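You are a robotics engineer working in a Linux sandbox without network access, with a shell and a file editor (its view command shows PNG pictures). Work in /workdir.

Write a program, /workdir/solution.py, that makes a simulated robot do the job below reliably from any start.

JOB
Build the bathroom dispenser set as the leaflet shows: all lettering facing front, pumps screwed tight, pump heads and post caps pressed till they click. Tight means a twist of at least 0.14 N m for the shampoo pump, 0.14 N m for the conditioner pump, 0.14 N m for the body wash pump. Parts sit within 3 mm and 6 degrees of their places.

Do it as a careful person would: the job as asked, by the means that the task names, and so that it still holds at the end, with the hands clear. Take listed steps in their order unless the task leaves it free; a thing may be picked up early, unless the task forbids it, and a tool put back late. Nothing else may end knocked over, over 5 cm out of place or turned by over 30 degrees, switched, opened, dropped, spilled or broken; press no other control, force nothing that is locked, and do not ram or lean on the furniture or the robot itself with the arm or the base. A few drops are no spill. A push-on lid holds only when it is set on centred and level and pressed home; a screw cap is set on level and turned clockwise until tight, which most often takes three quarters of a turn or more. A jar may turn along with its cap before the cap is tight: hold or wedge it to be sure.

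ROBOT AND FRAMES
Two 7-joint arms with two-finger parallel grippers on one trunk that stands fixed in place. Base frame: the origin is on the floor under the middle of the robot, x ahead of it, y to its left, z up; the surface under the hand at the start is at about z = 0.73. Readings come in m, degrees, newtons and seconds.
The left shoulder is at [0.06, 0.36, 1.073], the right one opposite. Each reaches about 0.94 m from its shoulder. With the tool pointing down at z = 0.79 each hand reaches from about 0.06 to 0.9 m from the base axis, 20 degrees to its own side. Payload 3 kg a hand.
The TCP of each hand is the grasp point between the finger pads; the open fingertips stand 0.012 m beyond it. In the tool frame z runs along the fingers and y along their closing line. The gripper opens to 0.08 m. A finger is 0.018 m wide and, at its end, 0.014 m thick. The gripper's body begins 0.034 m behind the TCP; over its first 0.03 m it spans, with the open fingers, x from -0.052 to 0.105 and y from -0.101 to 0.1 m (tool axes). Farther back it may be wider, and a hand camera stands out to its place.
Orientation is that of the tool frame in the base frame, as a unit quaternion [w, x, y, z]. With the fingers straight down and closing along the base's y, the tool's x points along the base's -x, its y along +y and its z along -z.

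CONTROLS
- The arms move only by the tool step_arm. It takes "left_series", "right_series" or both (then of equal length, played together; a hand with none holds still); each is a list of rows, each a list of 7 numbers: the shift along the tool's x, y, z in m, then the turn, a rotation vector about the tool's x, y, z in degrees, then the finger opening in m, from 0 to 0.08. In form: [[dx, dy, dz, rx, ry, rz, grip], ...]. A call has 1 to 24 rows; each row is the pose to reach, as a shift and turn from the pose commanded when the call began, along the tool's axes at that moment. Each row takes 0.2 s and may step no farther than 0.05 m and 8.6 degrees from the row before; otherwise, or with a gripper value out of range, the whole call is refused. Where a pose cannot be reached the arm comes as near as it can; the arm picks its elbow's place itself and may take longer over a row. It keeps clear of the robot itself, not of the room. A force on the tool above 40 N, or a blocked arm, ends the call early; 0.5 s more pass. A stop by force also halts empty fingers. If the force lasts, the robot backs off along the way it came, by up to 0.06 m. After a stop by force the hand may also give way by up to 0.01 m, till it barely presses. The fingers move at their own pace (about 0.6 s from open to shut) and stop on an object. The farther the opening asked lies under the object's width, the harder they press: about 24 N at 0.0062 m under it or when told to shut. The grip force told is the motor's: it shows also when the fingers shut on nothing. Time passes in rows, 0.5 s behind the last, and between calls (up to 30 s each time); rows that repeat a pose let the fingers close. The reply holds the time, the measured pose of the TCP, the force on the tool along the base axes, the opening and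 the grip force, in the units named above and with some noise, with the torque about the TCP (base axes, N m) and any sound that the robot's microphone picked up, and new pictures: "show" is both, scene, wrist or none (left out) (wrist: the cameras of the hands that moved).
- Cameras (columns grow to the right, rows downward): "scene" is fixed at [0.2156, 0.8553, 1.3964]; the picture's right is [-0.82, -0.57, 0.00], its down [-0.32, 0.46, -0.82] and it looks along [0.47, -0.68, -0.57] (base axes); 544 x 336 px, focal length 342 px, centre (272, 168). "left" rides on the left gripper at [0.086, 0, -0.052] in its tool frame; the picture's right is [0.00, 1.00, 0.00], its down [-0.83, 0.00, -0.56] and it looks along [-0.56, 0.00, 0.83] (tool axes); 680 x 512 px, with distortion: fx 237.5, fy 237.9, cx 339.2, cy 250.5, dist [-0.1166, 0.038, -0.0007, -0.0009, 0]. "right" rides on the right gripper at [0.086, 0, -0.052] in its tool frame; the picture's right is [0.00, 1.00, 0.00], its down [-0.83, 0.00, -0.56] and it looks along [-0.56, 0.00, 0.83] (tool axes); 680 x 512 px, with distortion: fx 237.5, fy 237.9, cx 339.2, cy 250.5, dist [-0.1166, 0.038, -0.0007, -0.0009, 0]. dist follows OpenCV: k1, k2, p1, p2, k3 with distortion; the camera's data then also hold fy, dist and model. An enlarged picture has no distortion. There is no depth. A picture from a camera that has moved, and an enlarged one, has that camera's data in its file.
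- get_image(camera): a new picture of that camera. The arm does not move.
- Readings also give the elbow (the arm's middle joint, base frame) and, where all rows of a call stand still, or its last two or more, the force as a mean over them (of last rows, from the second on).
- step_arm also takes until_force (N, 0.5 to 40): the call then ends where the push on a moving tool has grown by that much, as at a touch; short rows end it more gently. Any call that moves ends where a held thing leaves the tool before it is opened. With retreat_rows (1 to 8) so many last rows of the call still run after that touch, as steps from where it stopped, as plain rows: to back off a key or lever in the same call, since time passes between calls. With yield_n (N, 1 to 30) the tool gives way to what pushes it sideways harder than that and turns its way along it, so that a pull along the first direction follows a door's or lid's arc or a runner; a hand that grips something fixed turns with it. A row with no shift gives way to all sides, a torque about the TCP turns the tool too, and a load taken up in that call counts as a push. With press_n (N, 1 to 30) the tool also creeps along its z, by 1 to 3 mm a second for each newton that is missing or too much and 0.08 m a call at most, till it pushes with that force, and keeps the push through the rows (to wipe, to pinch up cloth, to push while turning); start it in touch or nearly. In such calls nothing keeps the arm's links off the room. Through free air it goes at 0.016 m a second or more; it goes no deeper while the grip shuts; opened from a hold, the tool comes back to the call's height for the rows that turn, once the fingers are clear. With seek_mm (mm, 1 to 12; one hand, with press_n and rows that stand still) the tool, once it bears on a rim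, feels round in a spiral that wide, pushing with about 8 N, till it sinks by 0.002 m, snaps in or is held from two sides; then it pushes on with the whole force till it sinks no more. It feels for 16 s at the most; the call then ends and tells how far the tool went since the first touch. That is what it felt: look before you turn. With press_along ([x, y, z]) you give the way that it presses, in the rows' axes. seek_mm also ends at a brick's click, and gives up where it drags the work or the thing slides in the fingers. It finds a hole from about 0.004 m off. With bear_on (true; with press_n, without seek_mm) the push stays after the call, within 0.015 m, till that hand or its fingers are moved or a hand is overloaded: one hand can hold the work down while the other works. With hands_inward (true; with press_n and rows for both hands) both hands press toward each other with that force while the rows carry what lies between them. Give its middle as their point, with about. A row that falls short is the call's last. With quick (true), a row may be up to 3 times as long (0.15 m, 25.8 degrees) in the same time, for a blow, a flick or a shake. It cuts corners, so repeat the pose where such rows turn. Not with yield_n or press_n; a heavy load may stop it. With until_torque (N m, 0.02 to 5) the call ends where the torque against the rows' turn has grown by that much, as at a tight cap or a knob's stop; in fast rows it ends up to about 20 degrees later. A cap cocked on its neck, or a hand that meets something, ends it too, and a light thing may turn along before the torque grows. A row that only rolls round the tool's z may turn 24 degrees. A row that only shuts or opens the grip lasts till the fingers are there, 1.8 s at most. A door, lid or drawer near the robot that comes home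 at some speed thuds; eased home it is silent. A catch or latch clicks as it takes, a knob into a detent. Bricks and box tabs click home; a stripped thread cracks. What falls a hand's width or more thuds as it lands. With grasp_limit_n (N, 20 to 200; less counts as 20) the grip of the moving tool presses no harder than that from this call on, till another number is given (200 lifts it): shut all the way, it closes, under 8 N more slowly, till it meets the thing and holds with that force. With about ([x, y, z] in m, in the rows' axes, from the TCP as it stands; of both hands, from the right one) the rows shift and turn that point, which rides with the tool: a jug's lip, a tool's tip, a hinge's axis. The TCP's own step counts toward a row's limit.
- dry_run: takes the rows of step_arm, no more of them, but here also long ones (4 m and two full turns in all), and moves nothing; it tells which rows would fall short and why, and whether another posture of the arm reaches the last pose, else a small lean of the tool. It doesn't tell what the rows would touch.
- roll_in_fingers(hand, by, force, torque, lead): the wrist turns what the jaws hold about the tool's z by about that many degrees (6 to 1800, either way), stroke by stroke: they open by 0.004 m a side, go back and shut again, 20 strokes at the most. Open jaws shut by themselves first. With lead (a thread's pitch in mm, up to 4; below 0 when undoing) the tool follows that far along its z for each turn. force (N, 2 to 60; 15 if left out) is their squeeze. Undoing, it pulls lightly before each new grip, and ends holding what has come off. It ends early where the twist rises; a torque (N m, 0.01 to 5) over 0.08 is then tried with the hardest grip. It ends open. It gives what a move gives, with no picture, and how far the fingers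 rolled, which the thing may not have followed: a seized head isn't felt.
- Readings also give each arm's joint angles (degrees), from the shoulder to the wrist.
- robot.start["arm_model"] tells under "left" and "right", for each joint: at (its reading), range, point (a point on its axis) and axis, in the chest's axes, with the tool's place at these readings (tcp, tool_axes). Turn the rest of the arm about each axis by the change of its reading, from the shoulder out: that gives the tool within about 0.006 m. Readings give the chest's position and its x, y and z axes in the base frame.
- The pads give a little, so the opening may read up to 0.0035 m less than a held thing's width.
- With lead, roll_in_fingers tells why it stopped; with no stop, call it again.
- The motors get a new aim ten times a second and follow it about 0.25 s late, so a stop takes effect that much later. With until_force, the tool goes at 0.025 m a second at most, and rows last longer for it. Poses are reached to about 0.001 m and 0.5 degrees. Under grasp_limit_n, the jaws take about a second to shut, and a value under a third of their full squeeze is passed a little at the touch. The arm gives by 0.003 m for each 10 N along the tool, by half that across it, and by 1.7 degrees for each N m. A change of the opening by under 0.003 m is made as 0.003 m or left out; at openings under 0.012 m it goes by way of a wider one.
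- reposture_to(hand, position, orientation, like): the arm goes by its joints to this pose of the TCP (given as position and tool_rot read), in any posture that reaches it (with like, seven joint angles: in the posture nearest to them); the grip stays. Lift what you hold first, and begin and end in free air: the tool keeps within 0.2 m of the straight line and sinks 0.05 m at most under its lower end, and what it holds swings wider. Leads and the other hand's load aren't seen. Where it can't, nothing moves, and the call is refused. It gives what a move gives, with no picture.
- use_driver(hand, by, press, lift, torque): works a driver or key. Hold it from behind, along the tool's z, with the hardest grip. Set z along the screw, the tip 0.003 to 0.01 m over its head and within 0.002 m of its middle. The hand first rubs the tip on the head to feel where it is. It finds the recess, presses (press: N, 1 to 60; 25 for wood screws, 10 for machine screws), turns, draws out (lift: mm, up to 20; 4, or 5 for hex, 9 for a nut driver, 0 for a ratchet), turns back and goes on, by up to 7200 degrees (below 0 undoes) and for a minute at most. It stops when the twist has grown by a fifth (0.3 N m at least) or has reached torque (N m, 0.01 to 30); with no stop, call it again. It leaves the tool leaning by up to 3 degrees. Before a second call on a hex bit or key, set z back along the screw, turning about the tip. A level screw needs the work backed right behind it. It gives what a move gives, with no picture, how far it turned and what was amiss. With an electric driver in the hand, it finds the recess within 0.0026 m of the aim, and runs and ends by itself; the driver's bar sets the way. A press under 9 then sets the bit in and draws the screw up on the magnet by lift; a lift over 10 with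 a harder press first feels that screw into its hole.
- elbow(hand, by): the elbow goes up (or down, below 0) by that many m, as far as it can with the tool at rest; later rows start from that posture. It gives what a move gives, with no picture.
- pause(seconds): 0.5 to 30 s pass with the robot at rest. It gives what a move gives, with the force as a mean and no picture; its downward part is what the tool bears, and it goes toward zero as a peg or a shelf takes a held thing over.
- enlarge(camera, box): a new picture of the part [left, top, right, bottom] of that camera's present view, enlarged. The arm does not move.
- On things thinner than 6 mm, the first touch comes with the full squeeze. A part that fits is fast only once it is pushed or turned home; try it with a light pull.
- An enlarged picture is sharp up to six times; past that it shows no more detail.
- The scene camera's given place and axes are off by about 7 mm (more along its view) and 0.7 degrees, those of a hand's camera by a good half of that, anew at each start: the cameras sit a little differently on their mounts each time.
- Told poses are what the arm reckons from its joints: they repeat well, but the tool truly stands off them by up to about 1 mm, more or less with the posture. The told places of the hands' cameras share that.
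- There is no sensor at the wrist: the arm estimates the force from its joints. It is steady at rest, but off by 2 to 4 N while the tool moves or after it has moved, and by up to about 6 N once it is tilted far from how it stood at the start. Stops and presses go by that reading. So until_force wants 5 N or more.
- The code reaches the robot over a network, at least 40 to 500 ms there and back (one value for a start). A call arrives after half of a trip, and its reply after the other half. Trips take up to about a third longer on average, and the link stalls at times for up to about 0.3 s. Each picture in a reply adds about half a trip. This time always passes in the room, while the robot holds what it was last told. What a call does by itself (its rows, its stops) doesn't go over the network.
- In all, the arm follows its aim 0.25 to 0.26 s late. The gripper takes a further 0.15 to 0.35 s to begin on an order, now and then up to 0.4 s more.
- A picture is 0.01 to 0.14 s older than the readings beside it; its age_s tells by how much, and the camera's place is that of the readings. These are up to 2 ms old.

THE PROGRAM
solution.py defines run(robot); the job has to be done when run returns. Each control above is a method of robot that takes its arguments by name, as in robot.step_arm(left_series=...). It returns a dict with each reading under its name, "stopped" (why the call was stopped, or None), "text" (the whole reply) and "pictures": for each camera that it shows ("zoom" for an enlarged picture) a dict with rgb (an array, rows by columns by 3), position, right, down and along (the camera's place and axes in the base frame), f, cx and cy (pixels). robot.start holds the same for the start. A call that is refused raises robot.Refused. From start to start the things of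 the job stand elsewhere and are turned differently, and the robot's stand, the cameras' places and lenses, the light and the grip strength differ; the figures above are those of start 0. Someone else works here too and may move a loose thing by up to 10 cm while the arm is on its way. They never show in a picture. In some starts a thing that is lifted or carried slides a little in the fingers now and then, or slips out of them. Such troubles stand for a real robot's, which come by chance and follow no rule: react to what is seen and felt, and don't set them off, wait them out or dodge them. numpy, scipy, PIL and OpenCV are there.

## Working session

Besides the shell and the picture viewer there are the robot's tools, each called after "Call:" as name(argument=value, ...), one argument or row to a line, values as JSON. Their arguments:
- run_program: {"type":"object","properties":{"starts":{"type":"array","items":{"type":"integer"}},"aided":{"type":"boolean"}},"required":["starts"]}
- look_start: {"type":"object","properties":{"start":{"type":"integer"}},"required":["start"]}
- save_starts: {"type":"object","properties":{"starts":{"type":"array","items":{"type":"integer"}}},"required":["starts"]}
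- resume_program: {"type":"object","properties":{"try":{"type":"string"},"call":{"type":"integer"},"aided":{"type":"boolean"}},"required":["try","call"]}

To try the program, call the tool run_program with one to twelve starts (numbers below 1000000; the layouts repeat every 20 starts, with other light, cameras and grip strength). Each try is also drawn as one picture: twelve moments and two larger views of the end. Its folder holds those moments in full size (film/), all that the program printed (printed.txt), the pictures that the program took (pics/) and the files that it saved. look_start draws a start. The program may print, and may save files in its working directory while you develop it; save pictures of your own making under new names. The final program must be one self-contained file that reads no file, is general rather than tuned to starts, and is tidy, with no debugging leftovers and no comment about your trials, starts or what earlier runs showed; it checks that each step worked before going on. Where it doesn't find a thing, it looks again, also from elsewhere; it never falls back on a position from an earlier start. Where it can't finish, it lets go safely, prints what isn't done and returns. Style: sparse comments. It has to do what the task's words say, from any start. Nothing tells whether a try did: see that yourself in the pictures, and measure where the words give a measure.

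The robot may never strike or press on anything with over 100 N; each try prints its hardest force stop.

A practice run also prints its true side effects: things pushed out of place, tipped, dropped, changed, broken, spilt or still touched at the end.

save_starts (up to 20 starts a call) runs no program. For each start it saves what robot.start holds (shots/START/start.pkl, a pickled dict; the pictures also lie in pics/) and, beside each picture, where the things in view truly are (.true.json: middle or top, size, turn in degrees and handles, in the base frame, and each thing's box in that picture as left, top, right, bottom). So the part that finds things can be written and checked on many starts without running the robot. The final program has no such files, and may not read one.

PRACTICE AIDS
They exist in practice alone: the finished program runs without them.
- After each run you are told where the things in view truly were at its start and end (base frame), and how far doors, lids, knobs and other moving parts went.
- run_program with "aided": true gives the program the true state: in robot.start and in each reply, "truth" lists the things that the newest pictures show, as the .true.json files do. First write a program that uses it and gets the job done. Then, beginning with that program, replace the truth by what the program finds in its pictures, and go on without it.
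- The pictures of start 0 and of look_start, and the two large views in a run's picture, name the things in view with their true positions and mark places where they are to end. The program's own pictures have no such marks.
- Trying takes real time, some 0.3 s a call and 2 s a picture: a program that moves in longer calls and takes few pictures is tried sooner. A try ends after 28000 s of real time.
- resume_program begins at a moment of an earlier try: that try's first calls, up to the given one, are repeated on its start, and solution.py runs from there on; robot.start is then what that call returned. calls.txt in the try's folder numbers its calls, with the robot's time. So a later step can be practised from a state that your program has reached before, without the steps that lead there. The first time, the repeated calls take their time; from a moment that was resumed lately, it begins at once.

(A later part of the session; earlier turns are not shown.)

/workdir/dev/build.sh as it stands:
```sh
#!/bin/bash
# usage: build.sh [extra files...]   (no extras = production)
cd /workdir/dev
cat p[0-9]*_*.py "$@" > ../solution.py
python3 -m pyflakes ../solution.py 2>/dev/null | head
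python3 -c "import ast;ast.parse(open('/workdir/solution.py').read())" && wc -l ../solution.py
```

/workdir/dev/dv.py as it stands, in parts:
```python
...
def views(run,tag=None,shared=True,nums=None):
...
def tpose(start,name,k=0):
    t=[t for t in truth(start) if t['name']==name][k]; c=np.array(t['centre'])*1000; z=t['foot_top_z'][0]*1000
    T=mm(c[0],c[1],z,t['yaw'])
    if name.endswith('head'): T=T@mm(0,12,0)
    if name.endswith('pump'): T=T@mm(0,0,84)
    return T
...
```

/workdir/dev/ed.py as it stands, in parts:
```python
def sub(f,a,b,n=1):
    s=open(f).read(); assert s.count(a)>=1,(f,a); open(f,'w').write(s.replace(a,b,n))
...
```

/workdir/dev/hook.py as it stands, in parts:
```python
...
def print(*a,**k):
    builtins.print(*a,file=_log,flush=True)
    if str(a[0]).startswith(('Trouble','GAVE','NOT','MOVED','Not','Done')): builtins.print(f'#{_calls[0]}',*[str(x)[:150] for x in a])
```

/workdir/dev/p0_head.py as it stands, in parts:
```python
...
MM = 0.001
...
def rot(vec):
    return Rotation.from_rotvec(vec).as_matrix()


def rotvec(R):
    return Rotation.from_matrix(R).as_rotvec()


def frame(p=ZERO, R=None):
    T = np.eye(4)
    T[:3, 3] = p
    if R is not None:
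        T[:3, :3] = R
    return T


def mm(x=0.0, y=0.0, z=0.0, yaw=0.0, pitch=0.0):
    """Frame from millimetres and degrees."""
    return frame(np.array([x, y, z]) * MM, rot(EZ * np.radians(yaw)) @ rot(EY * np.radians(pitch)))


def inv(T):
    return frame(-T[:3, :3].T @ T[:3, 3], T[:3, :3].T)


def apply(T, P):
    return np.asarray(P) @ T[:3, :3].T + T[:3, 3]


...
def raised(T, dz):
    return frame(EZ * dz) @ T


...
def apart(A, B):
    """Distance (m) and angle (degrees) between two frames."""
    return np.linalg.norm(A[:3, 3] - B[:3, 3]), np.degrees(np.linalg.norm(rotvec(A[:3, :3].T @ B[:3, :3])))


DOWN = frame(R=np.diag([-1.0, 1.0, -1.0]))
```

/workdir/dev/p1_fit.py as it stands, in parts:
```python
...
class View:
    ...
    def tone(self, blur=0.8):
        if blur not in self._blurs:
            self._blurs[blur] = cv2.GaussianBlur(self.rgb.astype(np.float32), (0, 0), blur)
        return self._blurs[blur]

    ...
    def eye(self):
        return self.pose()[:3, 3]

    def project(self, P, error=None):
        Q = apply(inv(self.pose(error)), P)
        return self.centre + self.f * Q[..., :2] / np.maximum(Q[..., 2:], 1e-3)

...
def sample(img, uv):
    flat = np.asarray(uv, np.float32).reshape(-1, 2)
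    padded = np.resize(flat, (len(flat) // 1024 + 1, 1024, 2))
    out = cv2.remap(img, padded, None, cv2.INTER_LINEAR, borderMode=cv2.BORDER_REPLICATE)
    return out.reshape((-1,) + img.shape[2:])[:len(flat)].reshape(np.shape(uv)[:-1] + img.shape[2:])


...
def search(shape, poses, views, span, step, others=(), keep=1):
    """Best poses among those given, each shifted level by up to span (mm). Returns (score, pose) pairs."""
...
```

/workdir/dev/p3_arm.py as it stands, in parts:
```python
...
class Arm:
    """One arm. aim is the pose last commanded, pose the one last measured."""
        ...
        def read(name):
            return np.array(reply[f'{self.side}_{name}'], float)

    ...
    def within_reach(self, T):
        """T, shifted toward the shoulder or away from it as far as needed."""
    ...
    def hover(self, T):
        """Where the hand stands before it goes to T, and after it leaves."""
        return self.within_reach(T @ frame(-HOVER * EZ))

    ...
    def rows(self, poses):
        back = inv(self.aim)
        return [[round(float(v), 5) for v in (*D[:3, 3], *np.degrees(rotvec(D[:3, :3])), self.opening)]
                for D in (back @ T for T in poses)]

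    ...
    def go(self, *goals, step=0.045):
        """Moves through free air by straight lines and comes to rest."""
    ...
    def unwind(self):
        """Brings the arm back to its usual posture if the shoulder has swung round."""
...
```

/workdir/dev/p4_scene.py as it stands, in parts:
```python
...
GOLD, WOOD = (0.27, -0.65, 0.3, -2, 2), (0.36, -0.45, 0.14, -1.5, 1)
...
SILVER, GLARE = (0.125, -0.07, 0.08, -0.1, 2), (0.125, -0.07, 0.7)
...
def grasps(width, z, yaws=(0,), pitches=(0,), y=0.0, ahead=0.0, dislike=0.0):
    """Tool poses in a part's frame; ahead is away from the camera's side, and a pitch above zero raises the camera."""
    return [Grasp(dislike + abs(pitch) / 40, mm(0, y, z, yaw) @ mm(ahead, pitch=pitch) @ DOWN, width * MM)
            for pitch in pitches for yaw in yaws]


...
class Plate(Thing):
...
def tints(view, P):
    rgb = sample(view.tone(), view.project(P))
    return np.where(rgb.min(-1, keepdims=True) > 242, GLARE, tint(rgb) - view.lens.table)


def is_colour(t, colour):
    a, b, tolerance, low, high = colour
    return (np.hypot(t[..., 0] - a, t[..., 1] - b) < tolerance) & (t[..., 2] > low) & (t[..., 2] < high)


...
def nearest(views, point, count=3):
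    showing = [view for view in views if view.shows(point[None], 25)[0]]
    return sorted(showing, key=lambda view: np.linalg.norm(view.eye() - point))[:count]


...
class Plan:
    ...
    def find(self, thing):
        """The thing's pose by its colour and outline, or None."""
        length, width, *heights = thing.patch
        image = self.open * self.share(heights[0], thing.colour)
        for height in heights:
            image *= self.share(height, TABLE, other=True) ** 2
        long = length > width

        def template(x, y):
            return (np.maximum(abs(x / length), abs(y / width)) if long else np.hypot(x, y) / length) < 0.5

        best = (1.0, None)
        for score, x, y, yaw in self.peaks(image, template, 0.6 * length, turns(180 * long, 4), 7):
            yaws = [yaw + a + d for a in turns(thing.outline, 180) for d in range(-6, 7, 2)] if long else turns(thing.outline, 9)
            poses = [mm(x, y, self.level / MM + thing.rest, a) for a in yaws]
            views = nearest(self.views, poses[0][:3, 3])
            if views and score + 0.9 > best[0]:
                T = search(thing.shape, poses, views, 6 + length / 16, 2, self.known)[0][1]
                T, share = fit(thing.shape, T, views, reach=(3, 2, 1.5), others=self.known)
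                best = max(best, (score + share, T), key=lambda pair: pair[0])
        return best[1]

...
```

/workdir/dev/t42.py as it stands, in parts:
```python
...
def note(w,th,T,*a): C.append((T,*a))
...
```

View /workdir/pics/a.png

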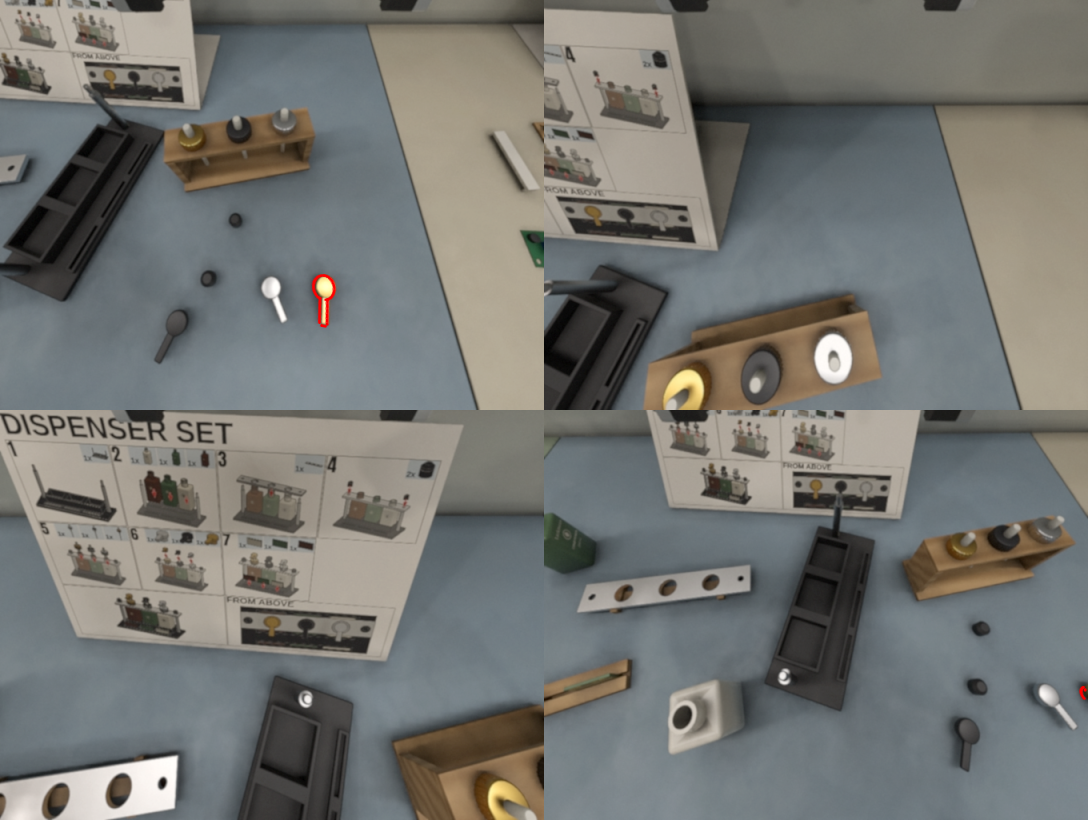

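```bash
cd /workdir/dev; cat > t53.py <<'E'
from dv import *
np.set_printoptions(precision=2,suppress=True,linewidth=200)
for run in sorted(glob.glob('/workdir/runs/027_*'))+['/workdir/runs/026_start0']+sorted(glob.glob('/workdir/runs/025_start[23]')):
    s=int(run.split('start')[1]); V=views(run,nums=range(1,17))
    for v in V: v.lens.table=v.d['table'] if v.num>9 else v.lens.table
    vs=V[:4]+V[5:9]; out=[]
    for n in('shampoo','body wash'):
        T=tpose(s,n+' pump head'); P=apply(T,np.array([(x,y,19) for x in range(-8,9,2) for y in range(-8,9,2)])*MM)
        for v in nearest(vs,T[:3,3]):
            rgb=sample(v.tone(),v.project(P)); t=tints(v,P)
            if rgb.max()>235 or is_colour(t,GOLD if n[0]=='s' else SILVER).mean()<.7: out.append(f"{n[0]} {np.median(rgb,0).round()} {np.median(t,0)} {is_colour(t,GOLD if n[0]=='s' else SILVER).mean():.2f}")
    print(s,V[-1].lens.table,*out,sep='\n   ')
E
python3 t53.py; cat t42.py
```

```text
1
   [-0.14  0.07  4.87]
   s [235. 209. 109.] [ 0.24 -0.63  0.34] 0.83
   s [223. 193. 104.] [ 0.24 -0.63  0.25] 0.75
   b [254. 254. 254.] [ 0.12 -0.07  0.7 ] 0.88
   b [254. 254. 254.] [ 0.12 -0.07  0.7 ] 0.89
10
   [-0.17  0.08  4.95]
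   s [221. 226. 174.] [ 0.15 -0.3   0.4 ] 0.35
   s [219. 194. 104.] [ 0.28 -0.64  0.19] 0.95
   b [215. 225. 228.] [ 0.12 -0.06  0.48] 0.91
   b [183. 192. 195.] [ 0.13 -0.06  0.33] 0.91
11
   [-0.15  0.08  4.96]
   s [221. 191. 107.] [ 0.27 -0.64  0.17] 0.94
   s [231. 201. 111.] [ 0.26 -0.6   0.23] 0.94
   b [250. 247. 241.] [ 0.13 -0.09  0.57] 0.91
   b [253. 253. 251.] [ 0.12 -0.07  0.7 ] 0.91
12
   [-0.14  0.11  4.9 ]
   s [218. 190. 110.] [ 0.24 -0.57  0.27] 0.78
   s [228. 200. 120.] [ 0.26 -0.61  0.31] 0.80
   s [144. 122.  65.] [ 0.31 -0.75 -0.2 ] 0.90
   b [228. 230. 237.] [ 0.12 -0.07  0.57] 0.95
   b [179. 183. 190.] [ 0.12 -0.07  0.35] 0.91
   b [184. 188. 194.] [ 0.12 -0.07  0.38] 0.93
13
   [-0.13  0.04  4.57]
   s [167. 142.  70.] [ 0.29 -0.71  0.24] 0.89
   b [186. 188. 184.] [ 0.12 -0.06  0.68] 0.90
   b [183. 185. 180.] [ 0.12 -0.06  0.67] 0.90
16
   [-0.1   0.05  4.61]
   s [253. 236. 141.] [ 0.17 -0.52  0.74] 0.86
   b [208. 205. 202.] [ 0.12 -0.06  0.71] 0.98
   b [185. 182. 180.] [ 0.12 -0.06  0.63] 0.95
4
   [-0.27  0.14  4.73]
   b [245. 253. 255.] [ 0.12 -0.07  0.7 ] 0.83
   b [204. 227. 238.] [ 0.17 -0.09  0.7 ] 0.94
5
   [-0.15  0.07  4.76]
   s [78. 66. 31.] [ 0.35 -0.74 -0.61] 0.69
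   b [254. 254. 254.] [ 0.12 -0.07  0.7 ] 0.96
6
   [-0.09  0.08  4.69]
   s [232. 193. 113.] [ 0.24 -0.61  0.45] 0.93
   s [227. 189. 102.] [ 0.26 -0.63  0.45] 0.94
   b [193. 190. 192.] [ 0.11 -0.07  0.59] 0.95
   b [175. 170. 172.] [ 0.11 -0.07  0.49] 0.91
7
   [-0.09 -0.01  5.15]
   s [199. 166.  88.] [ 0.24 -0.63 -0.16] 0.74
   s [222. 185.  87.] [ 0.23 -0.7  -0.08] 0.86
   b [221. 217. 209.] [ 0.1  -0.05  0.26] 0.74
   b [251. 251. 249.] [ 0.12 -0.07  0.7 ] 0.80
8
   [-0.13  0.06  4.77]
   s [197. 165.  84.] [ 0.3  -0.7   0.22] 0.94
   b [217. 218. 217.] [ 0.13 -0.07  0.64] 0.96
   b [168. 170. 169.] [ 0.12 -0.07  0.39] 0.99
   b [200. 201. 200.] [ 0.13 -0.07  0.56] 0.98
9
   [-0.14  0.02  4.82]
   s [180. 153.  68.] [ 0.32 -0.76  0.05] 0.99
   s [175. 146.  65.] [ 0.32 -0.78  0.01] 0.99
   b [254. 254. 254.] [ 0.12 -0.07  0.7 ] 0.96
   b [195. 188. 177.] [ 0.12 -0.05  0.47] 0.86
   b [196. 199. 191.] [ 0.13 -0.06  0.48] 0.93
0
   [-0.14  0.07  4.74]
   b [146. 150. 149.] [ 0.12 -0.07  0.3 ] 0.99
2
   [-0.18  0.13  4.86]
   s [251. 238. 154.] [ 0.21 -0.45  0.51] 0.63
   s [237. 215. 122.] [ 0.27 -0.62  0.39] 0.95
   b [254. 254. 254.] [ 0.12 -0.07  0.7 ] 0.99
   b [253. 254. 254.] [ 0.12 -0.07  0.7 ] 0.96
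3
   [-0.16  0.12  4.74]
   s [241. 214. 127.] [ 0.2  -0.5   0.54] 0.68
   b [194. 200. 210.] [ 0.12 -0.07  0.59] 0.94
   b [162. 167. 177.] [ 0.13 -0.07  0.42] 0.90
from dv import *
import dv
np.set_printoptions(precision=2,suppress=True,linewidth=200)
C=[]
def note(w,th,T,*a): C.append((T,*a))
dv.note=note
for lab,s,vs in surveys():
    if sys.argv[1:] and not lab.startswith(tuple(sys.argv[1:])): continue
    t0=time.time()
    plan=Plan(vs,.7302); W=tworld(s)
    tb,size=plan.find_table(); plan.open=plan.inside(tb,*(size-6))
    lf=plan.find_leaflet()
    plan.open&=~plan.inside(lf@mm(0,150),432,308); plan.explain(LEAFLET,lf@LEAFLET_LEAN)
    things=[PumpRack('prack',WOOD),Stand('stand',DARK),*[Bottle(f'bottle{i}',c) for i,c in enumerate((BROWN,GREEN,LIGHT))],
      PlateRack('nrack',WOOD),Bar('bar',LIGHT),*[Head(f'head{i}',c) for i,c in enumerate((GOLD,DARK,SILVER))],*[Cap(f'cap{i}',DARK) for i in(0,1)]]
    out=[]
    for th in things:
        C.clear(); th.pose=plan.find(th)
        if th.pose is None: out.append(th.name+' NONE'+str([(round(a,2),round(b,2)) for _,a,b in C])); continue
        if th.name.endswith('rack'):
            for P,t in plan.find_in(th): plan.explain(PUMP if th.name[0]=='p' else PLATE,P)
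        plan.explain(*th.solid())
        Ts=[W[k][1] for k in W if k==th.name or k[:3]==th.name[:3] in('cap',)]
        T=min(Ts,key=lambda T:apart(T,th.pose)[0]); d=apart(T,th.pose)[0]*1000; a=wrap(yaw_of(th.pose)-yaw_of(T),th.outline or 1e-6)
        good=[(a_+b_,a_,b_) for P,a_,b_ in C if min(apart(P,Q)[0] for Q in Ts)<.006]; bad=[a_+b_ for P,a_,b_ in C if min(apart(P,Q)[0] for Q in Ts)>=.02]
        g=max(good,default=(0,0,0))
        out.append(f'{th.name[:1]+th.name[-1:]} {g[1]*100:.0f}+{g[2]*100:.0f}'+(f'/{max(bad)*100:.0f}' if bad else '')+(f' BAD {d:.1f} {a:.1f}' if d>3 or abs(a)>4 else ''))
    print(lab,', '.join(out),round(time.time()-t0,1),flush=True)
```

```bash
cd /workdir/dev; python3 - <<'E'
from ed import *
sub('p4_scene.py',"""                best = max(best, (score + share, T), key=lambda pair: pair[0])""","""                note('cand', thing, T, score, share)
                best = max(best, (score + share, T), key=lambda pair: pair[0])""")
E
cat ed.py; timeout 560 python3 t42.py 27_16 27_10 27_12 27_5 27_7
```

```text
def sub(f,a,b,n=1):
    s=open(f).read(); assert s.count(a)>=1,(f,a); open(f,'w').write(s.replace(a,b,n))
def between(f,a,b,new):
    s=open(f).read(); i=s.index(a); j=s.index(b,i) if b else len(s); open(f,'w').write(s[:i]+new+s[j:])
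27_10 pk 95+65 BAD 3.6 0.2, sd 75+75, b0 81+59, b1 99+78, b2 87+77, nk 78+87, br 79+94, h0 80+72, h1 77+90 BAD 3.2 -0.2, h2 91+44 BAD 3.2 -1.6, c0 54+70 BAD 3.7 -0.0, c1 55+68 14.0
27_12 pk 91+76, sd 85+73, b0 83+85, b1 98+73, b2 99+72, nk 80+85, br 81+86, h0 92+72, h1 76+70, h2 87+49, c0 62+73, c1 56+70 13.5
27_16 pk 89+74, sd 88+63, b0 57+73, b1 84+54, b2 91+63, nk 81+53, br 82+74, head0 NONE[(np.float32(0.5), np.float64(0.42))], h1 95+89, h2 97+44/86, c0 76+77, c1 72+76 11.8
27_5 pk 89+60, sd 89+78, b0 73+86, b1 98+85, b2 96+82, nk 0+0 BAD 11.4 0.5, br 82+84, h0 89+63, h1 82+67, h2 89+46, c0 63+79, c1 59+75 13.3
27_7 pk 88+82, sd 91+74, b0 60+75, b1 81+82, b2 97+71, nk 77+84, br 75+85, h0 83+66, h1 79+86, h2 85+45, c0 67+88, c1 61+87 12.2
```

```bash
cd /workdir/dev; cat > x13.py <<'E'
def run(robot):
    import json,builtins
    P=builtins.print
    arm=Arm(robot,'left'); R=Arm(robot,'right')
    arm.opening=0.062
    for x,y,yaw in ((411,246,-86),(378,293,-73),(398,410,-85),(440,294,-97)):
        arm.go(arm.home); arm.unwind()
        tool=mm(x,y,734.4+0,yaw)@Plate.grasps[0].pose
        h=arm.hover(tool)
        try: arm.go(frame((h[0,3],h[1,3],1.0),h[:3,:3]),raised(h,0.0))
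        except Trouble as t: P('T',t)
        P((x,y),arm.joints)
        for k in range(3):
            r=robot.dry_run(left_series=arm.rows([tool,raised(tool,.025)]))
            P('  dry',{a:b for a,b in r.items() if a not in('pictures','text')},'|',r['text'][:300] if x==411 else '')
            if k==2: break
            r=arm.note(robot.elbow(hand='left',by=-0.07)); P('  elbow',r['left_elbow'],arm.joints,np.round(np.array(apart(arm.pose,h))*(1000,1),1),{a:b for a,b in r.items() if not a.startswith(('left','right','chest','text','pictures'))})
        arm.go(raised(arm.aim,.15))
E
./build.sh hook.py x13.py
```

```text
1822 ../solution.py
```

Call:
run_program(
  starts=[9],
  aided=true,
)

```text
start 9: the program ran to its end; ended at 54 s after 32 calls; force stops 0; side effects: none; picture: runs/028_start9/film.png
truly, at the start (base frame, m): dispenser stand middle [0.496, 0.065, 0.794], turned -116.0 degrees; shampoo bottle middle [0.744, 0.249, 0.791], turned 21.0 degrees; shampoo name plate middle [0.405, 0.328, 0.748], turned -85.0 degrees; conditioner bottle middle [0.604, 0.265, 0.791], turned 5.0 degrees; conditioner name plate middle [0.411, 0.246, 0.748], turned -85.0 degrees; body wash bottle middle [0.663, 0.494, 0.791], turned 56.0 degrees; body wash name plate middle [0.398, 0.41, 0.748], turned -85.0 degrees; lock bar middle [0.521, 0.361, 0.746], turned -82.0 degrees; shampoo pump middle [0.571, -0.188, 0.806], turned -86.0 degrees; shampoo pump head middle [0.503, -0.327, 0.74], turned -4.0 degrees; conditioner pump middle [0.575, -0.246, 0.806], turned -86.0 degrees; conditioner pump head middle [0.417, -0.164, 0.74], turned 12.0 degrees; body wash pump middle [0.58, -0.304, 0.806], turned -86.0 degrees; body wash pump head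 middle [0.425, -0.102, 0.74], turned -81.0 degrees; post cap middle [0.474, -0.168, 0.739], turned 32.0 degrees; post cap middle [0.386, -0.254, 0.739], turned -109.0 degrees
truly, at the end (base frame, m): dispenser stand middle [0.459, 0.116, 0.794], turned -116.0 degrees; shampoo bottle middle [0.744, 0.249, 0.791], turned 21.0 degrees; shampoo name plate middle [0.405, 0.328, 0.748], turned -85.0 degrees; conditioner bottle middle [0.604, 0.265, 0.791], turned 5.0 degrees; conditioner name plate middle [0.411, 0.246, 0.748], turned -85.0 degrees; body wash bottle middle [0.663, 0.494, 0.791], turned 56.0 degrees; body wash name plate middle [0.398, 0.41, 0.748], turned -85.0 degrees; lock bar middle [0.521, 0.361, 0.746], turned -82.0 degrees; shampoo pump middle [0.571, -0.188, 0.806], turned -86.0 degrees; shampoo pump head middle [0.503, -0.327, 0.74], turned -4.0 degrees; conditioner pump middle [0.575, -0.246, 0.806], turned -86.0 degrees; conditioner pump head middle [0.417, -0.164, 0.74], turned 12.0 degrees; body wash pump middle [0.58, -0.304, 0.806], turned -86.0 degrees; body wash pump head middle [0.425, -0.102, 0.74], turned -81.0 degrees; post cap middle [0.474, -0.168, 0.739], turned 32.0 degrees; post cap middle [0.386, -0.254, 0.739], turned -109.0 degrees
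ow 1: joint 3, 6 at its end (1 is at the shoulder); short by 0.034 m and 0.0 degrees; another posture of the arm reaches the last pose)', 'truth': [{'name': 'dispenser stand', 'centre': [0.459, 0.116, 0.794], 'size': [0.24, 0.1, 0.128], 'yaw': -116.0, 'tilt': 0, 'foot_top_z': [0.73, 0.858]}, {'name': 'shampoo bottle', 'centre': [0.744, 0.249, 0.791], 'size': [0.048, 0.048, 0.122], 'yaw': 21.0, 'tilt': 0, 'foot_top_z': [0.73, 0.852]}, {'name': 'shampoo name plate', 'centre': [0.405, 0.328, 0.748], 'size': [0.05, 0.004, 0.028], 'yaw': -85.0, 'tilt': 0, 'foot_top_z': [0.734, 0.762]}, {'name': 'conditioner bottle', 'centre': [0.604, 0.265, 0.791], 'size': [0.048, 0.048, 0.122], 'yaw': 5.0, 'tilt': 0, 'foot_top_z': [0.73, 0.852]}, {'name': 'conditioner name plate', 'centre': [0.411, 0.246, 0.748], 'size': [0.05, 0.004, 0.028], 'yaw': -85.0, 'tilt': 0, 'foot_top_z': [0.734, 0.762]}, {'name': 'body wash bottle', 'centre': [0.663, 0.494, 0.791], 'size': [0.048, 0.048, 0.122], 'yaw': 56.0, 'tilt': 0, 'foot_top_z': [0.73, 0.852]}, {'name': 'body wash name plate', 'centre': [0.398, 0.41, 0.748], 'size': [0.05, 0.004, 0.028], 'yaw': -85.0, 'tilt': 0, 'foot_top_z': [0.734, 0.762]}, {'name': 'lock bar', 'centre': [0.521, 0.361, 0.746], 'size': [0.24, 0.04, 0.008], 'yaw': -82.0, 'tilt': 0, 'foot_top_z': [0.742, 0.75]}, {'name': 'shampoo pump', 'centre': [0.571, -0.188, 0.806], 'size': [0.032, 0.032, 0.121], 'yaw': -86.0, 'tilt': 0, 'foot_top_z': [0.746, 0.867]}, {'name': 'shampoo pump head', 'centre': [0.503, -0.327, 0.74], 'size': [0.024, 0.048, 0.02], 'yaw': -4.0, 'tilt': 0, 'foot_top_z': [0.73, 0.75]}, {'name': 'conditioner pump', 'centre': [0.575, -0.246, 0.806], 'size': [0.032, 0.032, 0.121], 'yaw': -86.0, 'tilt': 0, 'foot_top_z': [0.746, 0.867]}, {'name': 'conditioner pump head',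 'centre': [0.417, -0.164, 0.74], 'size': [0.024, 0.048, 0.02], 'yaw': 12.0, 'tilt': 0, 'foot_top_z': [0.73, 0.75]}, {'name': 'body wash pump', 'centre': [0.58, -0.304, 0.806], 'size': [0.032, 0.032, 0.121], 'yaw': -86.0, 'tilt': 0, 'foot_top_z': [0.746, 0.867]}, {'name': 'body wash pump head', 'centre': [0.425, -0.102, 0.74], 'size': [0.024, 0.048, 0.02], 'yaw': -81.0, 'tilt': 0, 'foot_top_z': [0.73, 0.75]}, {'name': 'post cap', 'centre': [0.474, -0.168, 0.739], 'size': [0.018, 0.018, 0.019], 'yaw': 32.0, 'tilt': 0, 'foot_top_z': [0.73, 0.749]}, {'name': 'post cap', 'centre': [0.386, -0.254, 0.739], 'size': [0.018, 0.018, 0.019], 'yaw': -109.0, 'tilt': 0, 'foot_top_z': [0.73, 0.749]}]} |
```

```bash
cd /workdir/runs/028_start9; sed "s/'truth': .*\]}\]//" printed.txt | cut -c1-330
```

```text
(411, 246) [-96.5 -26.6 120.  166.3 -20.5 -24.   55.3]
  dry {'stopped': None, 'left hand would fall short': 'row 1 (row 1: joint 6 at its end (1 is at the shoulder); short by 0.016 m and 0.0 degrees; another posture of the arm reaches the last pose)', } | left hand would fall short: row 1 (row 1: joint 6 at its end (1 is at the shoulder); short by 0.016 m and 0.0 degrees; another p
  elbow [0.1331, 0.128, 1.291] [-88.4 -42.3 106.2 161.1 -53.1 -32.3  89.5] [0.4 0.3] {'stopped': None, 'time_s': 8.8, }
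  dry {'stopped': None, 'left hand would fall short': 'row 1 (row 1: joint 6 at its end (1 is at the shoulder); short by 0.016 m and 0.0 degrees; another posture of the arm reaches the last pose)', } | left hand would fall short: row 1 (row 1: joint 6 at its end (1 is at the shoulder); short by 0.016 m and 0.0 degrees; another p
  elbow [0.1329, 0.129, 1.292] [-88.4 -42.2 106.3 161.1 -53.1 -32.2  89.4] [0.3 0.3] {'stopped': None, 'time_s': 9.8, }
  dry {'stopped': None, 'left hand would fall short': 'row 1 (row 1: joint 6 at its end (1 is at the shoulder); short by 0.016 m and 0.0 degrees; another posture of the arm reaches the last pose)', } | left hand would fall short: row 1 (row 1: joint 6 at its end (1 is at the shoulder); short by 0.016 m and 0.0 degrees; another p
(378, 293) [-111.3  -19.8  142.   165.8   24.   -19.8   27.3]
  dry {'stopped': None, 'left hand would fall short': 'row 1, 2 (row 1: joint 4, 6 at its end (1 is at the shoulder); short by 0.024 m and 0.0 degrees; another posture of the arm reaches the last pose)', } | 
  elbow [0.139, 0.1168, 1.276] [-89.6 -46.8 102.8 158.7 -63.  -30.9 109.2] [0.8 0.3] {'stopped': None, 'time_s': 23.4, }
  dry {'stopped': None, 'left hand would fall short': 'row 1, 2 (row 1: joint 4, 6 at its end (1 is at the shoulder); short by 0.026 m and 0.0 degrees; another posture of the arm reaches the last pose)', } | 
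  elbow [0.1378, 0.111, 1.2699] [-89.3 -48.4 102.4 158.2 -64.2 -32.2 111. ] [0.3 0.3] {'stopped': None, 'time_s': 24.4, }
  dry {'stopped': None, 'left hand would fall short': 'row 1, 2 (row 1: joint 4, 6 at its end (1 is at the shoulder); short by 0.026 m and 0.0 degrees; another posture of the arm reaches the last pose)', } | 
(398, 410) [ -6.1  16.6  -5.8 166.1  -9.1 -28.7   2.7]
  dry {'stopped': None, 'left hand would fall short': 'row 1, 2 (row 1: joint 6 at its end (1 is at the shoulder); short by 0.059 m and 0.0 degrees; another posture of the arm reaches the last pose)', } | 
  elbow [0.2181, 0.4691, 1.3369] [-53.9  25.   50.3 164.   32.6 -31.9 -38.3] [0.5 0.1] {'stopped': None, 'time_s': 35.9, }
  dry {'stopped': None, 'left hand would fall short': 'row 1, 2 (row 1: joint 6 at its end (1 is at the shoulder); short by 0.06 m and 0.0 degrees; another posture of the arm reaches the last pose)', } | 
  elbow [0.2181, 0.4691, 1.3369] [-53.8  24.9  50.3 164.   32.5 -31.8 -38.2] [0.3 0.1] {'stopped': None, 'time_s': 36.8, }
  dry {'stopped': None, 'left hand would fall short': 'row 1, 2 (row 1: joint 6 at its end (1 is at the shoulder); short by 0.06 m and 0.0 degrees; another posture of the arm reaches the last pose)', } | 
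(440, 294) [-127.   -23.5  132.7  165.6  -28.3  -32.4   33. ]
  dry {'stopped': None, 'left hand would fall short': 'row 1, 2 (row 1: joint 3, 6 at its end (1 is at the shoulder); short by 0.034 m and 0.0 degrees; another posture of the arm reaches the last pose)', } | 
  elbow [0.2151, 0.255, 1.341] [-127.   -23.5  132.6  165.6  -28.3  -32.4   32.9] [0.5 0.3] {'stopped': None, 'time_s': 49.4, }
  dry {'stopped': None, 'left hand would fall short': 'row 1, 2 (row 1: joint 3, 6 at its end (1 is at the shoulder); short by 0.034 m and 0.0 degrees; another posture of the arm reaches the last pose)', } | 
  elbow [0.2151, 0.255, 1.341] [-127.   -23.5  132.6  165.6  -28.3  -32.4   32.9] [0.6 0.3] {'stopped': None, 'time_s': 50.3, }
  dry {'stopped': None, 'left hand would fall short': 'row 1, 2 (row 1: joint 3, 6 at its end (1 is at the shoulder); short by 0.034 m and 0.0 degrees; another posture of the arm reaches the last pose)', } | 
```

```bash
cd /workdir/dev; cat > t54.py <<'E'
from dv import *
from scipy.optimize import least_squares
np.set_printoptions(precision=1,suppress=True,linewidth=200)
s=pickle.load(open('/workdir/shots/9/start.pkl','rb')); M=s['arm_model']['left']; print({k:v for k,v in M.items() if k not in('at','range','point','axis')})
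class R_: start=s
arm=Arm(R_,'left'); chest=np.array(s['chest position']); T0=arm.pose
pts=np.array(M['point'])+chest; ax=np.array(M['axis']); rng=np.array(M['range'])
def fk(q):
    Rs=rot(np.radians(q-M['at'])[:,None]*ax); T=np.eye(4)
    for k,(R,p) in enumerate(zip(Rs,pts)):
        if k==3: e=apply(T,p)
        T=T@frame(p-R@p,R)
    return T@T0,e
def solve(T,q0):
    def f(q):
        P,e=fk(q); D=inv(T)@P
        return np.r_[D[:3,3]*1000,rotvec(D[:3,:3])*200,(q-q0)*1e-3]
    r=least_squares(f,q0,bounds=rng.T,max_nfev=60); return r.x,np.abs(r.fun[:6]).max()
g=np.random.default_rng(0)
for x,y,yaw in ((411,246,-86),(378,293,-73),(398,410,-85),(445,453,-89)):
    tool=mm(x,y,734.4+0,yaw)@Plate.grasps[0].pose; out=[]
    for k in range(50):
        q,e=solve(tool,g.uniform(rng[:,0]*.8+rng[:,1]*.2,rng[:,1]*.8+rng[:,0]*.2))
        if e<.5: out.append(np.r_[np.minimum(q-rng[:,0],rng[:,1]-q).min(),fk(q)[1]*1000,q])
    out=np.array(out); out=out[(out[:,3]>1080)&(np.abs(out[:,4])<=95)]; print((x,y)); print(out[np.argsort(out[:,2])][::max(1,len(out)//10)])
E
python3 t54.py
```

```text
{'slides': [False, False, False, False, False, False, False], 'tcp': [0.6168, 0.3126, -0.054], 'tool_axes': [[-1.0, -0.0004, -0.0004], [-0.0004, 1.0, 0.0], [0.0004, 0.0, -1.0]]}
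(411, 246)
[[  17.4  -49.1   58.6 1136.   -57.2  -71.2  119.7  156.6  130.2   40.1  -43. ]
 [   6.7  233.6  331.6 1348.     5.1   18.1    8.9  150.1 -141.8   16.5 -202.3]
 [   2.8  236.   346.1 1347.6   -2.8   18.4   15.8  150.7 -139.9   18.  -206.2]
 [   0.5  237.5  355.4 1346.9   -7.7   18.8   20.1  151.1 -138.7   19.  -208.5]
 [   0.   237.7  357.2 1346.8   -8.6   18.9   20.9  151.2 -138.5   19.2 -209. ]
 [   0.   239.4  534.8 1282.3  -61.2   42.    62.4  157.1 -130.1   42.6  119. ]
 [   0.1  239.3  535.8 1281.6  -61.4   42.1   62.4  157.1 -130.1   42.7  118.9]
 [   3.   235.9  554.6 1267.3  -64.3   45.8   63.9  157.7 -130.2   45.7  116. ]
 [   5.2  232.8  568.1 1255.7  -66.3   48.6   64.8  158.1 -130.4   48.   113.8]
 [   6.3  231.   575.2 1249.1  -67.3   50.1   65.2  158.3 -130.5   49.2  112.7]]
(378, 293)
[[  12.2  -57.    63.5 1144.7  -55.9  -68.9  123.1  161.8  131.    36.5  -32. ]
 [  15.     7.8   68.3 1210.4  -66.5  -56.2  123.9  159.   134.9   25.3  -47.1]
 [  15.1   11.6   69.2 1213.7  -67.1  -55.5  124.   158.9  135.2   24.7  -48.1]
 [   7.6  117.4  123.6 1290.9   91.5   37.7  -50.6  152.9  156.4   10.8  -89. ]
 [   6.8  119.7  125.5 1292.3   90.9   37.3  -50.4  152.8  157.2   10.6  -90.3]
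 [   6.   121.9  127.4 1293.7   90.4   37.   -50.3  152.7  158.    10.4  -91.7]
 [   0.   136.7  141.1 1302.9   86.3   34.5  -49.3  151.9  164.     9.2 -101.4]
 [   7.6  218.9  367.4 1358.1  -13.5   15.1   21.1  158.1 -136.8   22.5 -201.4]
 [   3.4  220.   387.7 1356.2  -25.2   16.4   31.4  158.9 -135.1   24.8 -205.6]
 [   0.   220.4  405.6 1353.6  -34.    18.    39.   159.5 -134.    26.9 -209. ]
 [   0.   183.8  609.3 1243.4  -79.5   51.8   67.4  165.5 -132.1   56.4  119. ]
 [   0.   183.8  609.3 1243.4  -79.5   51.8   67.4  165.5 -132.1   56.4  119. ]
 [   0.   183.8  609.3 1243.4  -79.5   51.8   67.4  165.5 -132.1   56.4  119. ]
 [   0.   183.8  609.3 1243.4  -79.5   51.8   67.4  165.5 -132.1   56.4  119. ]
 [   0.   183.8  609.3 1243.4  -79.5   51.8   67.4  165.5 -132.1   56.4  119. ]
 [   4.6  169.6  634.3 1212.   -83.1   58.3   67.4  166.4 -133.5   61.5  114.4]]
(398, 410)
[[  10.4  105.3   50.8 1168.1  -84.8  -65.8  117.3  163.6  139.6   50.8  -80.4]
 [  12.1  141.8   81.5 1222.7  -91.7  -55.1  117.1  161.9  139.4   43.   -90.5]
 [  14.4  181.1  138.5 1280.1   77.8   42.1  -60.3  159.6  141.6   33.5 -104.9]
 [  15.   214.7  226.4 1327.6   58.9   27.9  -50.5  156.4  149.    23.5 -126.8]
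 [  10.3  222.8  263.9 1339.2   47.9   23.3  -43.1  155.1  153.7   20.3 -137.3]
 [   7.   226.1  286.7 1344.3   39.7   21.   -37.2  154.4  157.    18.7 -144.2]
 [   6.8  226.3  288.1 1344.6   39.2   20.9  -36.8  154.3  157.2   18.6 -144.6]
 [   4.3  151.1  562.9 1311.9  -83.2   32.8   53.6  156.2 -149.5   23.   114.7]
 [   8.   142.6  573.6 1305.6  -86.    34.8   55.1  156.7 -148.    24.3  111. ]
 [   8.5  141.5  575.  1304.7  -86.4   35.    55.2  156.8 -147.8   24.5  110.5]
 [  11.6   13.6  666.8 1174.6   67.9  -64.3 -118.3  162.4 -139.3   45.5   73.6]]
(445, 453)
[[  21.   227.7  151.2 1259.8   66.9   46.9  -61.4  153.   131.4   39.8 -105.9]
 [  23.   242.2  211.8 1299.8   55.6   36.1  -54.2  151.   132.9   30.6 -116.7]
 [  23.6  244.7  227.7 1307.5   52.1   33.7  -51.6  150.4  133.7   28.5 -119.7]
 [  24.8  248.4  259.4 1320.    44.    29.4  -45.4  149.2  135.8   24.4 -126. ]
 [  24.9  248.7  263.5 1321.3   42.9   28.8  -44.5  149.1  136.1   23.9 -126.9]
 [  25.6  250.3  288.8 1328.5   35.    26.   -38.1  148.1  138.4   20.9 -132.6]
 [  23.3  250.9  309.5 1333.    27.6   24.1  -31.9  147.3  140.7   18.6 -137.6]
 [  22.1  251.   318.5 1334.5   24.    23.3  -29.   146.9  141.9   17.7 -140. ]
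 [  21.9  251.   319.9 1334.7   23.5   23.2  -28.5  146.8  142.1   17.5 -140.4]
 [  21.9  251.   319.9 1334.7   23.5   23.2  -28.5  146.8  142.1   17.5 -140.4]
 [  21.6  250.9  322.4 1335.1   22.5   23.   -27.7  146.7  142.4   17.3 -141.1]
 [  19.5  250.7  336.6 1336.9   16.5   22.1  -22.7  146.1  144.5   15.8 -145.1]
 [  18.3  250.4  344.1 1337.7   13.2   21.7  -19.9  145.8  145.7   15.1 -147.4]
 [  18.7  154.9  582.5 1292.2  -81.6   37.    48.4  146.1 -144.4   15.9  100.3]
 [  22.7   64.9  654.8 1213.2   77.   -56.4 -120.1  151.3 -132.5   31.8   70.5]
 [  21.8   43.7  664.8 1188.7   73.3  -61.5 -118.8  152.2 -131.7   36.    65.4]
 [  18.9  -24.6  674.9 1090.7   62.   -80.  -117.2  155.1 -132.    51.    50.1]]
```

```bash
cd /workdir/dev; cat > t55.py <<'E'
from dv import *
import re
np.set_printoptions(precision=0,suppress=True,linewidth=200)
for run in sorted(glob.glob('/workdir/runs/02[67]_*')):
    L=open(run+'/log.txt').read().splitlines()
    for k,l in enumerate(L):
        m=re.search(r'pick (.*) name plate \((\S+) (\S+) \S+ y(\S+) .*?\) (\w+) ',l)
        if m:
            nx=[q for q in L[k+1:k+9] if ' sight ' in q]
            if nx:
                v=int(re.search(r' v(\d+)',nx[0])[1]); d=pickle.load(open(f'{run}/v{v:03d}.pkl','rb'))
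                print(run[-7:],m[1][:4],m[2],m[3],m[4],m[5],d['joints'])
def j6c(a,T):
    dd=T[:3,3]-0.207*T[:3,2]-a; along=dd@T[:3,2]; across=np.linalg.norm(dd-along*T[:3,2])-.088; c=np.hypot(along,across)
    return np.degrees(np.arctan2(across,along)-np.arccos(np.clip((.3928**2+c*c-.3266**2)/(2*.3928*c),-1,1)))-12.1,c
for pitch in (-26,-20,0):
    G=mm(0,0,23.3,90,pitch)@mm(z=12)@DOWN; print(pitch)
    for x in (380,420,460,500,540,580):
        print(x,*['%4.0f/%3.0f'%(j6c(np.array([.06,.36,1.073]),mm(x,y,734.4,-90)@G)[0],1000*j6c(np.array([.06,-.36,1.073]),mm(x,y,734.4,-90)@G)[1]) for y in range(120,521,50)])
E
python3 t55.py
```

```text
_start0 sham 592.4 308.7 -82.1 left [ 33.  25. -25. 148.  -4. -16.  25.]
_start0 body 582.4 390.2 -82.4 left [ -1.  22.   1. 151.  12. -19.  -4.]
_start0 cond 602.4 227.6 -82.1 left [ 140.  -35. -130.  133. -102.   29.  102.]
_start1 sham 425.7 210.7 -84.7 left [ 107.  -73. -102.  160. -123.   72.  101.]
_start1 body 421.2 292.5 -85.4 left [ 106.  -36. -109.  155. -120.   34.  106.]
_start1 cond 432.3 127.8 -86.3 left [-77. -30. 114. 160. -35. -14.  83.]
start11 sham 579.1 345.5 -97.0 left [ 140.  -27. -151.  134. -120.    3.   96.]
start11 body 588.3 427.8 -97.0 left [  32.   26.  -32.  135.  106.   15. -104.]
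start11 cond 568.6 265.7 -98.1 left [ -16.   23.   16.  133. -124.    2.  113.]
_start4 sham 453.6 256.4 -90.0 left [ -52.   21.   57.  152. -122.   20.  118.]
_start4 body 454.5 338.2 -90.6 left [ -90.   46.   72.  156. -123.   35.   86.]
_start4 cond 452.2 174.3 -89.7 left [ -48.   27.   66.  153. -113.   32.  119.]
_start7 sham 539.1 179.8 -86.0 left [ 47.  25.  -8. 143.  64. -16. -22.]
_start7 body 534.1 262.4 -86.7 left [ -24.   19.   28.  142. -116.   12.  118.]
_start7 cond 542.4 97.5 -87.0 left [ 19.  22.   7. 133. -87.  14. 111.]
_start8 sham 495.8 209.4 -93.4 left [ -32.   20.   43.  146. -118.   16.  118.]
_start8 body 502.5 291.5 -94.6 left [-13.  20.  29. 162.  28. -29. -20.]
_start8 cond 489.2 128.1 -93.5 left [ -18.   22.   41.  143. -107.   21.  117.]
_start9 sham 404.7 328.5 -85.4 right [ 56.  53.  17.  80. -53.  47.  98.]
_start9 body 397.9 409.7 -84.3 left [  84.  -40. -113.  153. -124.   25.   86.]
_start9 cond 411.5 246.2 -84.5 left [-92. -31. 114. 165. -31. -25.  68.]
_start9 cond 411.1 246.6 -86.0 left [-104.  -22.  132.  167.   -2.  -24.   39.]
_start9 cond 410.9 246.7 -86.0 left [-102.  -22.  129.  167.   -6.  -23.   42.]
-26
380  -23/462  -31/506  -39/550  -45/596  -50/642  -52/688  -49/735  -43/783  -36/830
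420  -22/481  -28/523  -35/566  -40/611  -44/656  -44/701  -42/748  -38/794  -32/841
460  -20/502  -25/542  -31/584  -35/627  -38/671  -38/716  -37/762  -33/807  -29/854
500  -17/524  -22/563  -26/604  -30/646  -32/689  -33/733  -31/777  -29/822  -25/868
540  -14/548  -19/586  -22/625  -25/666  -27/708  -27/751  -27/794  -24/839  -21/883
580  -11/574  -15/610  -18/649  -21/688  -22/729  -23/770  -22/813  -20/856  -17/900
-20
380  -17/468  -23/511  -29/556  -35/601  -38/646  -39/693  -37/739  -33/787  -27/834
420  -15/488  -20/529  -25/572  -29/616  -32/661  -33/707  -31/753  -28/799  -23/846
460  -12/509  -17/549  -21/591  -25/634  -27/678  -27/722  -26/767  -23/813  -20/859
500   -9/532  -14/571  -17/612  -20/653  -22/696  -22/739  -21/784  -19/828  -16/874
540   -6/557  -10/595  -13/634  -15/674  -17/716  -17/758  -16/801  -15/845  -12/890
580   -3/583   -6/620   -9/657  -11/697  -12/737  -13/778  -12/821  -10/864   -8/907
0
380    8/498    5/540    3/582    1/626   -0/670   -0/716    0/761    1/807    3/854
420   11/521    8/561    6/602    5/645    4/688    4/732    4/777    5/822    7/868
460   14/545   12/584   10/624    9/665    8/708    8/751    8/794    9/839   11/884
500   18/571   16/609   14/647   13/687   12/728   12/770   12/813   13/857   15/901
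540   22/599   19/634   18/672   17/711   16/751   16/792   16/833   17/876   18/919
580   25/627   23/662   22/698   21/735   20/774   20/814   20/855   21/897   22/939
```

```bash
cd /workdir/dev; cat > x13.py <<'E'
def run(robot):
    import builtins
    P=builtins.print
    arm=Arm(robot,'left')
    arm.opening=0.062
    for x,y,yaw in ((411,246,-86),(378,293,-73),(402,215,-73),(398,410,-85),(440,294,-97),(460,457,-97),(515,513,-98),(405,204,-99),(429,366,-99),(380,450,-105),(380,450,-75)):
        tool=mm(x,y,734.4+0,yaw)@Plate.grasps[0].pose
        h=arm.hover(tool); high=arm.within_reach(frame((h[0,3],h[1,3],1.02),h[:3,:3]))
        out=[]
        try: arm.go(high)
        except Trouble as t: out.append(str(t))
        def dry():
            r=robot.dry_run(left_series=arm.rows([h,tool,raised(tool,.025)])); return str([b[:75] for a,b in r.items() if 'short' in a])
        out.append(f'{arm.joints.round()} {dry()}')
        for like in ([-70,45,65,155,-125,40,100],[60,40,-55,152,135,35,-115]):
            qx,qy,qz,w=Rotation.from_matrix(high[:3,:3]).as_quat()
            try: r=arm.note(robot.reposture_to(hand='left',position=high[:3,3].tolist(),orientation=[float(v) for v in (w,qx,qy,qz)],like=like))
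            except robot.Refused as e: out.append('refused '+str(e)[:150]); continue
            arm.aim=high
            out.append(f"{arm.joints.round()} {np.round(r['left_elbow'],2)} t{r['time_s']} {dry()}")
        P((x,y,yaw),np.round(high[:3,3],3),*out,sep='\n   ')
        try: arm.go(arm.home)
        except Trouble as t: P(t)
        arm.unwind()
E
./build.sh hook.py x13.py
```

```text
1828 ../solution.py
```

Call:
run_program(
  starts=[9],
  aided=true,
)

```text
start 9: the program ran to its end; ended at 236 s after 83 calls; force stops 0; side effects: none; picture: runs/029_start9/film.png
truly, at the start (base frame, m): dispenser stand middle [0.496, 0.065, 0.794], turned -116.0 degrees; shampoo bottle middle [0.744, 0.249, 0.791], turned 21.0 degrees; shampoo name plate middle [0.405, 0.328, 0.748], turned -85.0 degrees; conditioner bottle middle [0.604, 0.265, 0.791], turned 5.0 degrees; conditioner name plate middle [0.411, 0.246, 0.748], turned -85.0 degrees; body wash bottle middle [0.663, 0.494, 0.791], turned 56.0 degrees; body wash name plate middle [0.398, 0.41, 0.748], turned -85.0 degrees; lock bar middle [0.521, 0.361, 0.746], turned -82.0 degrees; shampoo pump middle [0.571, -0.188, 0.806], turned -86.0 degrees; shampoo pump head middle [0.503, -0.327, 0.74], turned -4.0 degrees; conditioner pump middle [0.575, -0.246, 0.806], turned -86.0 degrees; conditioner pump head middle [0.417, -0.164, 0.74], turned 12.0 degrees; body wash pump middle [0.58, -0.304, 0.806], turned -86.0 degrees; body wash pump head middle [0.425, -0.102, 0.74], turned -81.0 degrees; post cap middle [0.474, -0.168, 0.739], turned 32.0 degrees; post cap middle [0.386, -0.254, 0.739], turned -109.0 degrees
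truly, at the end (base frame, m): dispenser stand middle [0.496, 0.065, 0.794], turned -116.0 degrees; shampoo bottle middle [0.744, 0.249, 0.791], turned 21.0 degrees; shampoo name plate middle [0.405, 0.328, 0.748], turned -85.0 degrees; conditioner bottle middle [0.604, 0.265, 0.791], turned 5.0 degrees; conditioner name plate middle [0.411, 0.246, 0.748], turned -85.0 degrees; body wash bottle middle [0.663, 0.494, 0.791], turned 56.0 degrees; body wash name plate middle [0.398, 0.41, 0.748], turned -85.0 degrees; lock bar middle [0.521, 0.361, 0.746], turned -82.0 degrees; shampoo pump middle [0.571, -0.188, 0.806], turned -86.0 degrees; shampoo pump head middle [0.503, -0.327, 0.74], turned -4.0 degrees; conditioner pump middle [0.575, -0.246, 0.806], turned -86.0 degrees; conditioner pump head middle [0.417, -0.164, 0.74], turned 12.0 degrees; body wash pump middle [0.58, -0.304, 0.806], turned -86.0 degrees; body wash pump head middle [0.425, -0.102, 0.74], turned -81.0 degrees; post cap middle [0.474, -0.168, 0.739], turned 32.0 degrees; post cap middle [0.386, -0.254, 0.739], turned -109.0 degrees
2.  33.] []
   [-94.  67. 120. 160. -81.  71.  79.] [0.11 0.64 1.24] t8.9 []
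   [-22. -48.  54. 164.  48.  32.  -5.] [-0.1   0.22  1.32] t15.1 []
(378, 293, -73)
   [0.437 0.262 1.02 ]
   [-29. -50.  56. 164.  44.  34.   6.] []
   [-100.   61.  122.  160.  -78.   70.   87.] [0.08 0.62 1.26] t25.5 []
   [-39. -64.  66. 162.  62.  46.  -6.] [-0.1   0.13  1.24] t30.3 []
(402, 215, -73)
   [0.401 0.193 1.02 ]
   [-30. -73.  69. 161.  62.  55.   6.] []
   [-93.  54. 128. 160. -72.  69.  97.] [0.12 0.59 1.3 ] t41.0 []
   [-33. -80.  70. 160.  66.  61.   3.] [-0.15  0.13  1.16] t45.8 []
(398, 410, -85)
   [0.458 0.421 1.02 ]
   [-58. -49.  55. 161.  67.  42. -50.] []
   [-129.   65.  116.  160.  -77.   55.   46.] [-0.05  0.62  1.24] t57.0 []
   [ 101.   82. -113.  159.   87.   76.  -57.] [0.07 0.04 1.15] t66.5 []
(440, 294, -97)
   [0.46  0.289 1.02 ]
   [  2. -31.  11. 166.  10.  18.  -3.] []
   [-99.  83. 112. 159. -88.  76.  57.] [0.09 0.68 1.14] t81.0 []
   [ 122.   82. -112.  159.   86.   72.  -49.] [-0.04  0.06  1.15] t90.4 []
(460, 457, -97)
   [0.44  0.463 1.02 ]
   [ -5. -33. -13. 167.   9.  22. -32.] []
   [-142.   61.  116.  162.  -65.   45.   18.] [-0.1   0.58  1.26] t106.6 []
   [  94.   74. -117.  160.   85.   78.  -78.] [0.11 0.06 1.2 ] t116.9 []
(515, 513, -98)
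   [0.486 0.517 1.02 ]
   [ -3. -21. -19. 156.  16.  22. -44.] []
   [-121.   96.  107.  149.  -88.   79.   20.] [-0.04  0.67  1.06] t134.4 []
   [ 112.   28. -133.  152.   59.   38.  -73.] [0.08 0.25 1.38] t144.1 []
(405, 204, -99)
   [0.421 0.187 1.02 ]
   [  7. -34.  24. 167.  12.  20.  12.] []
   [-86.  71. 117. 159. -84.  72.  72.] [0.15 0.64 1.21] t158.7 []
   [-13. -42.  49. 164.  45.  28. -12.] [-0.09  0.26  1.34] t163.5 []
(429, 366, -99)
   [0.46  0.372 1.02 ]
   [-22. -33.  24. 165.  41.  25. -41.] []
   [-120.   71.  113.  160.  -78.   58.   38.] [-0.02  0.65  1.2 ] t174.3 []
   [-28. -35.  31. 164.  47.  28. -45.] [-0.03  0.26  1.37] t179.3 []
(380, 450, -105)
   [0.427 0.483 1.02 ]
   [-34. -33.  14. 164.  42.  34. -68.] []
   [-132.   95.  109.  159.  -80.   76.   13.] [-0.1   0.65  1.07] t190.8 ['row 2 (row 2: joint 4, 6 at its end (1 is at the shoulder); short by 0.013 ']
   [ 103.   53. -128.  160.   72.   62.  -87.] [0.07 0.13 1.3 ] t200.7 []
(380, 450, -75)
   [0.448 0.47  1.02 ]
   [-16. -31.   1. 167.   1.  18.  -2.] []
   [-124.   89.  112.  159.  -89.   80.   52.] [-0.05  0.66  1.11] t217.9 []
   [ 100.   70. -115.  160.   81.   63.  -52.] [0.08 0.06 1.21] t228.6 []
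```

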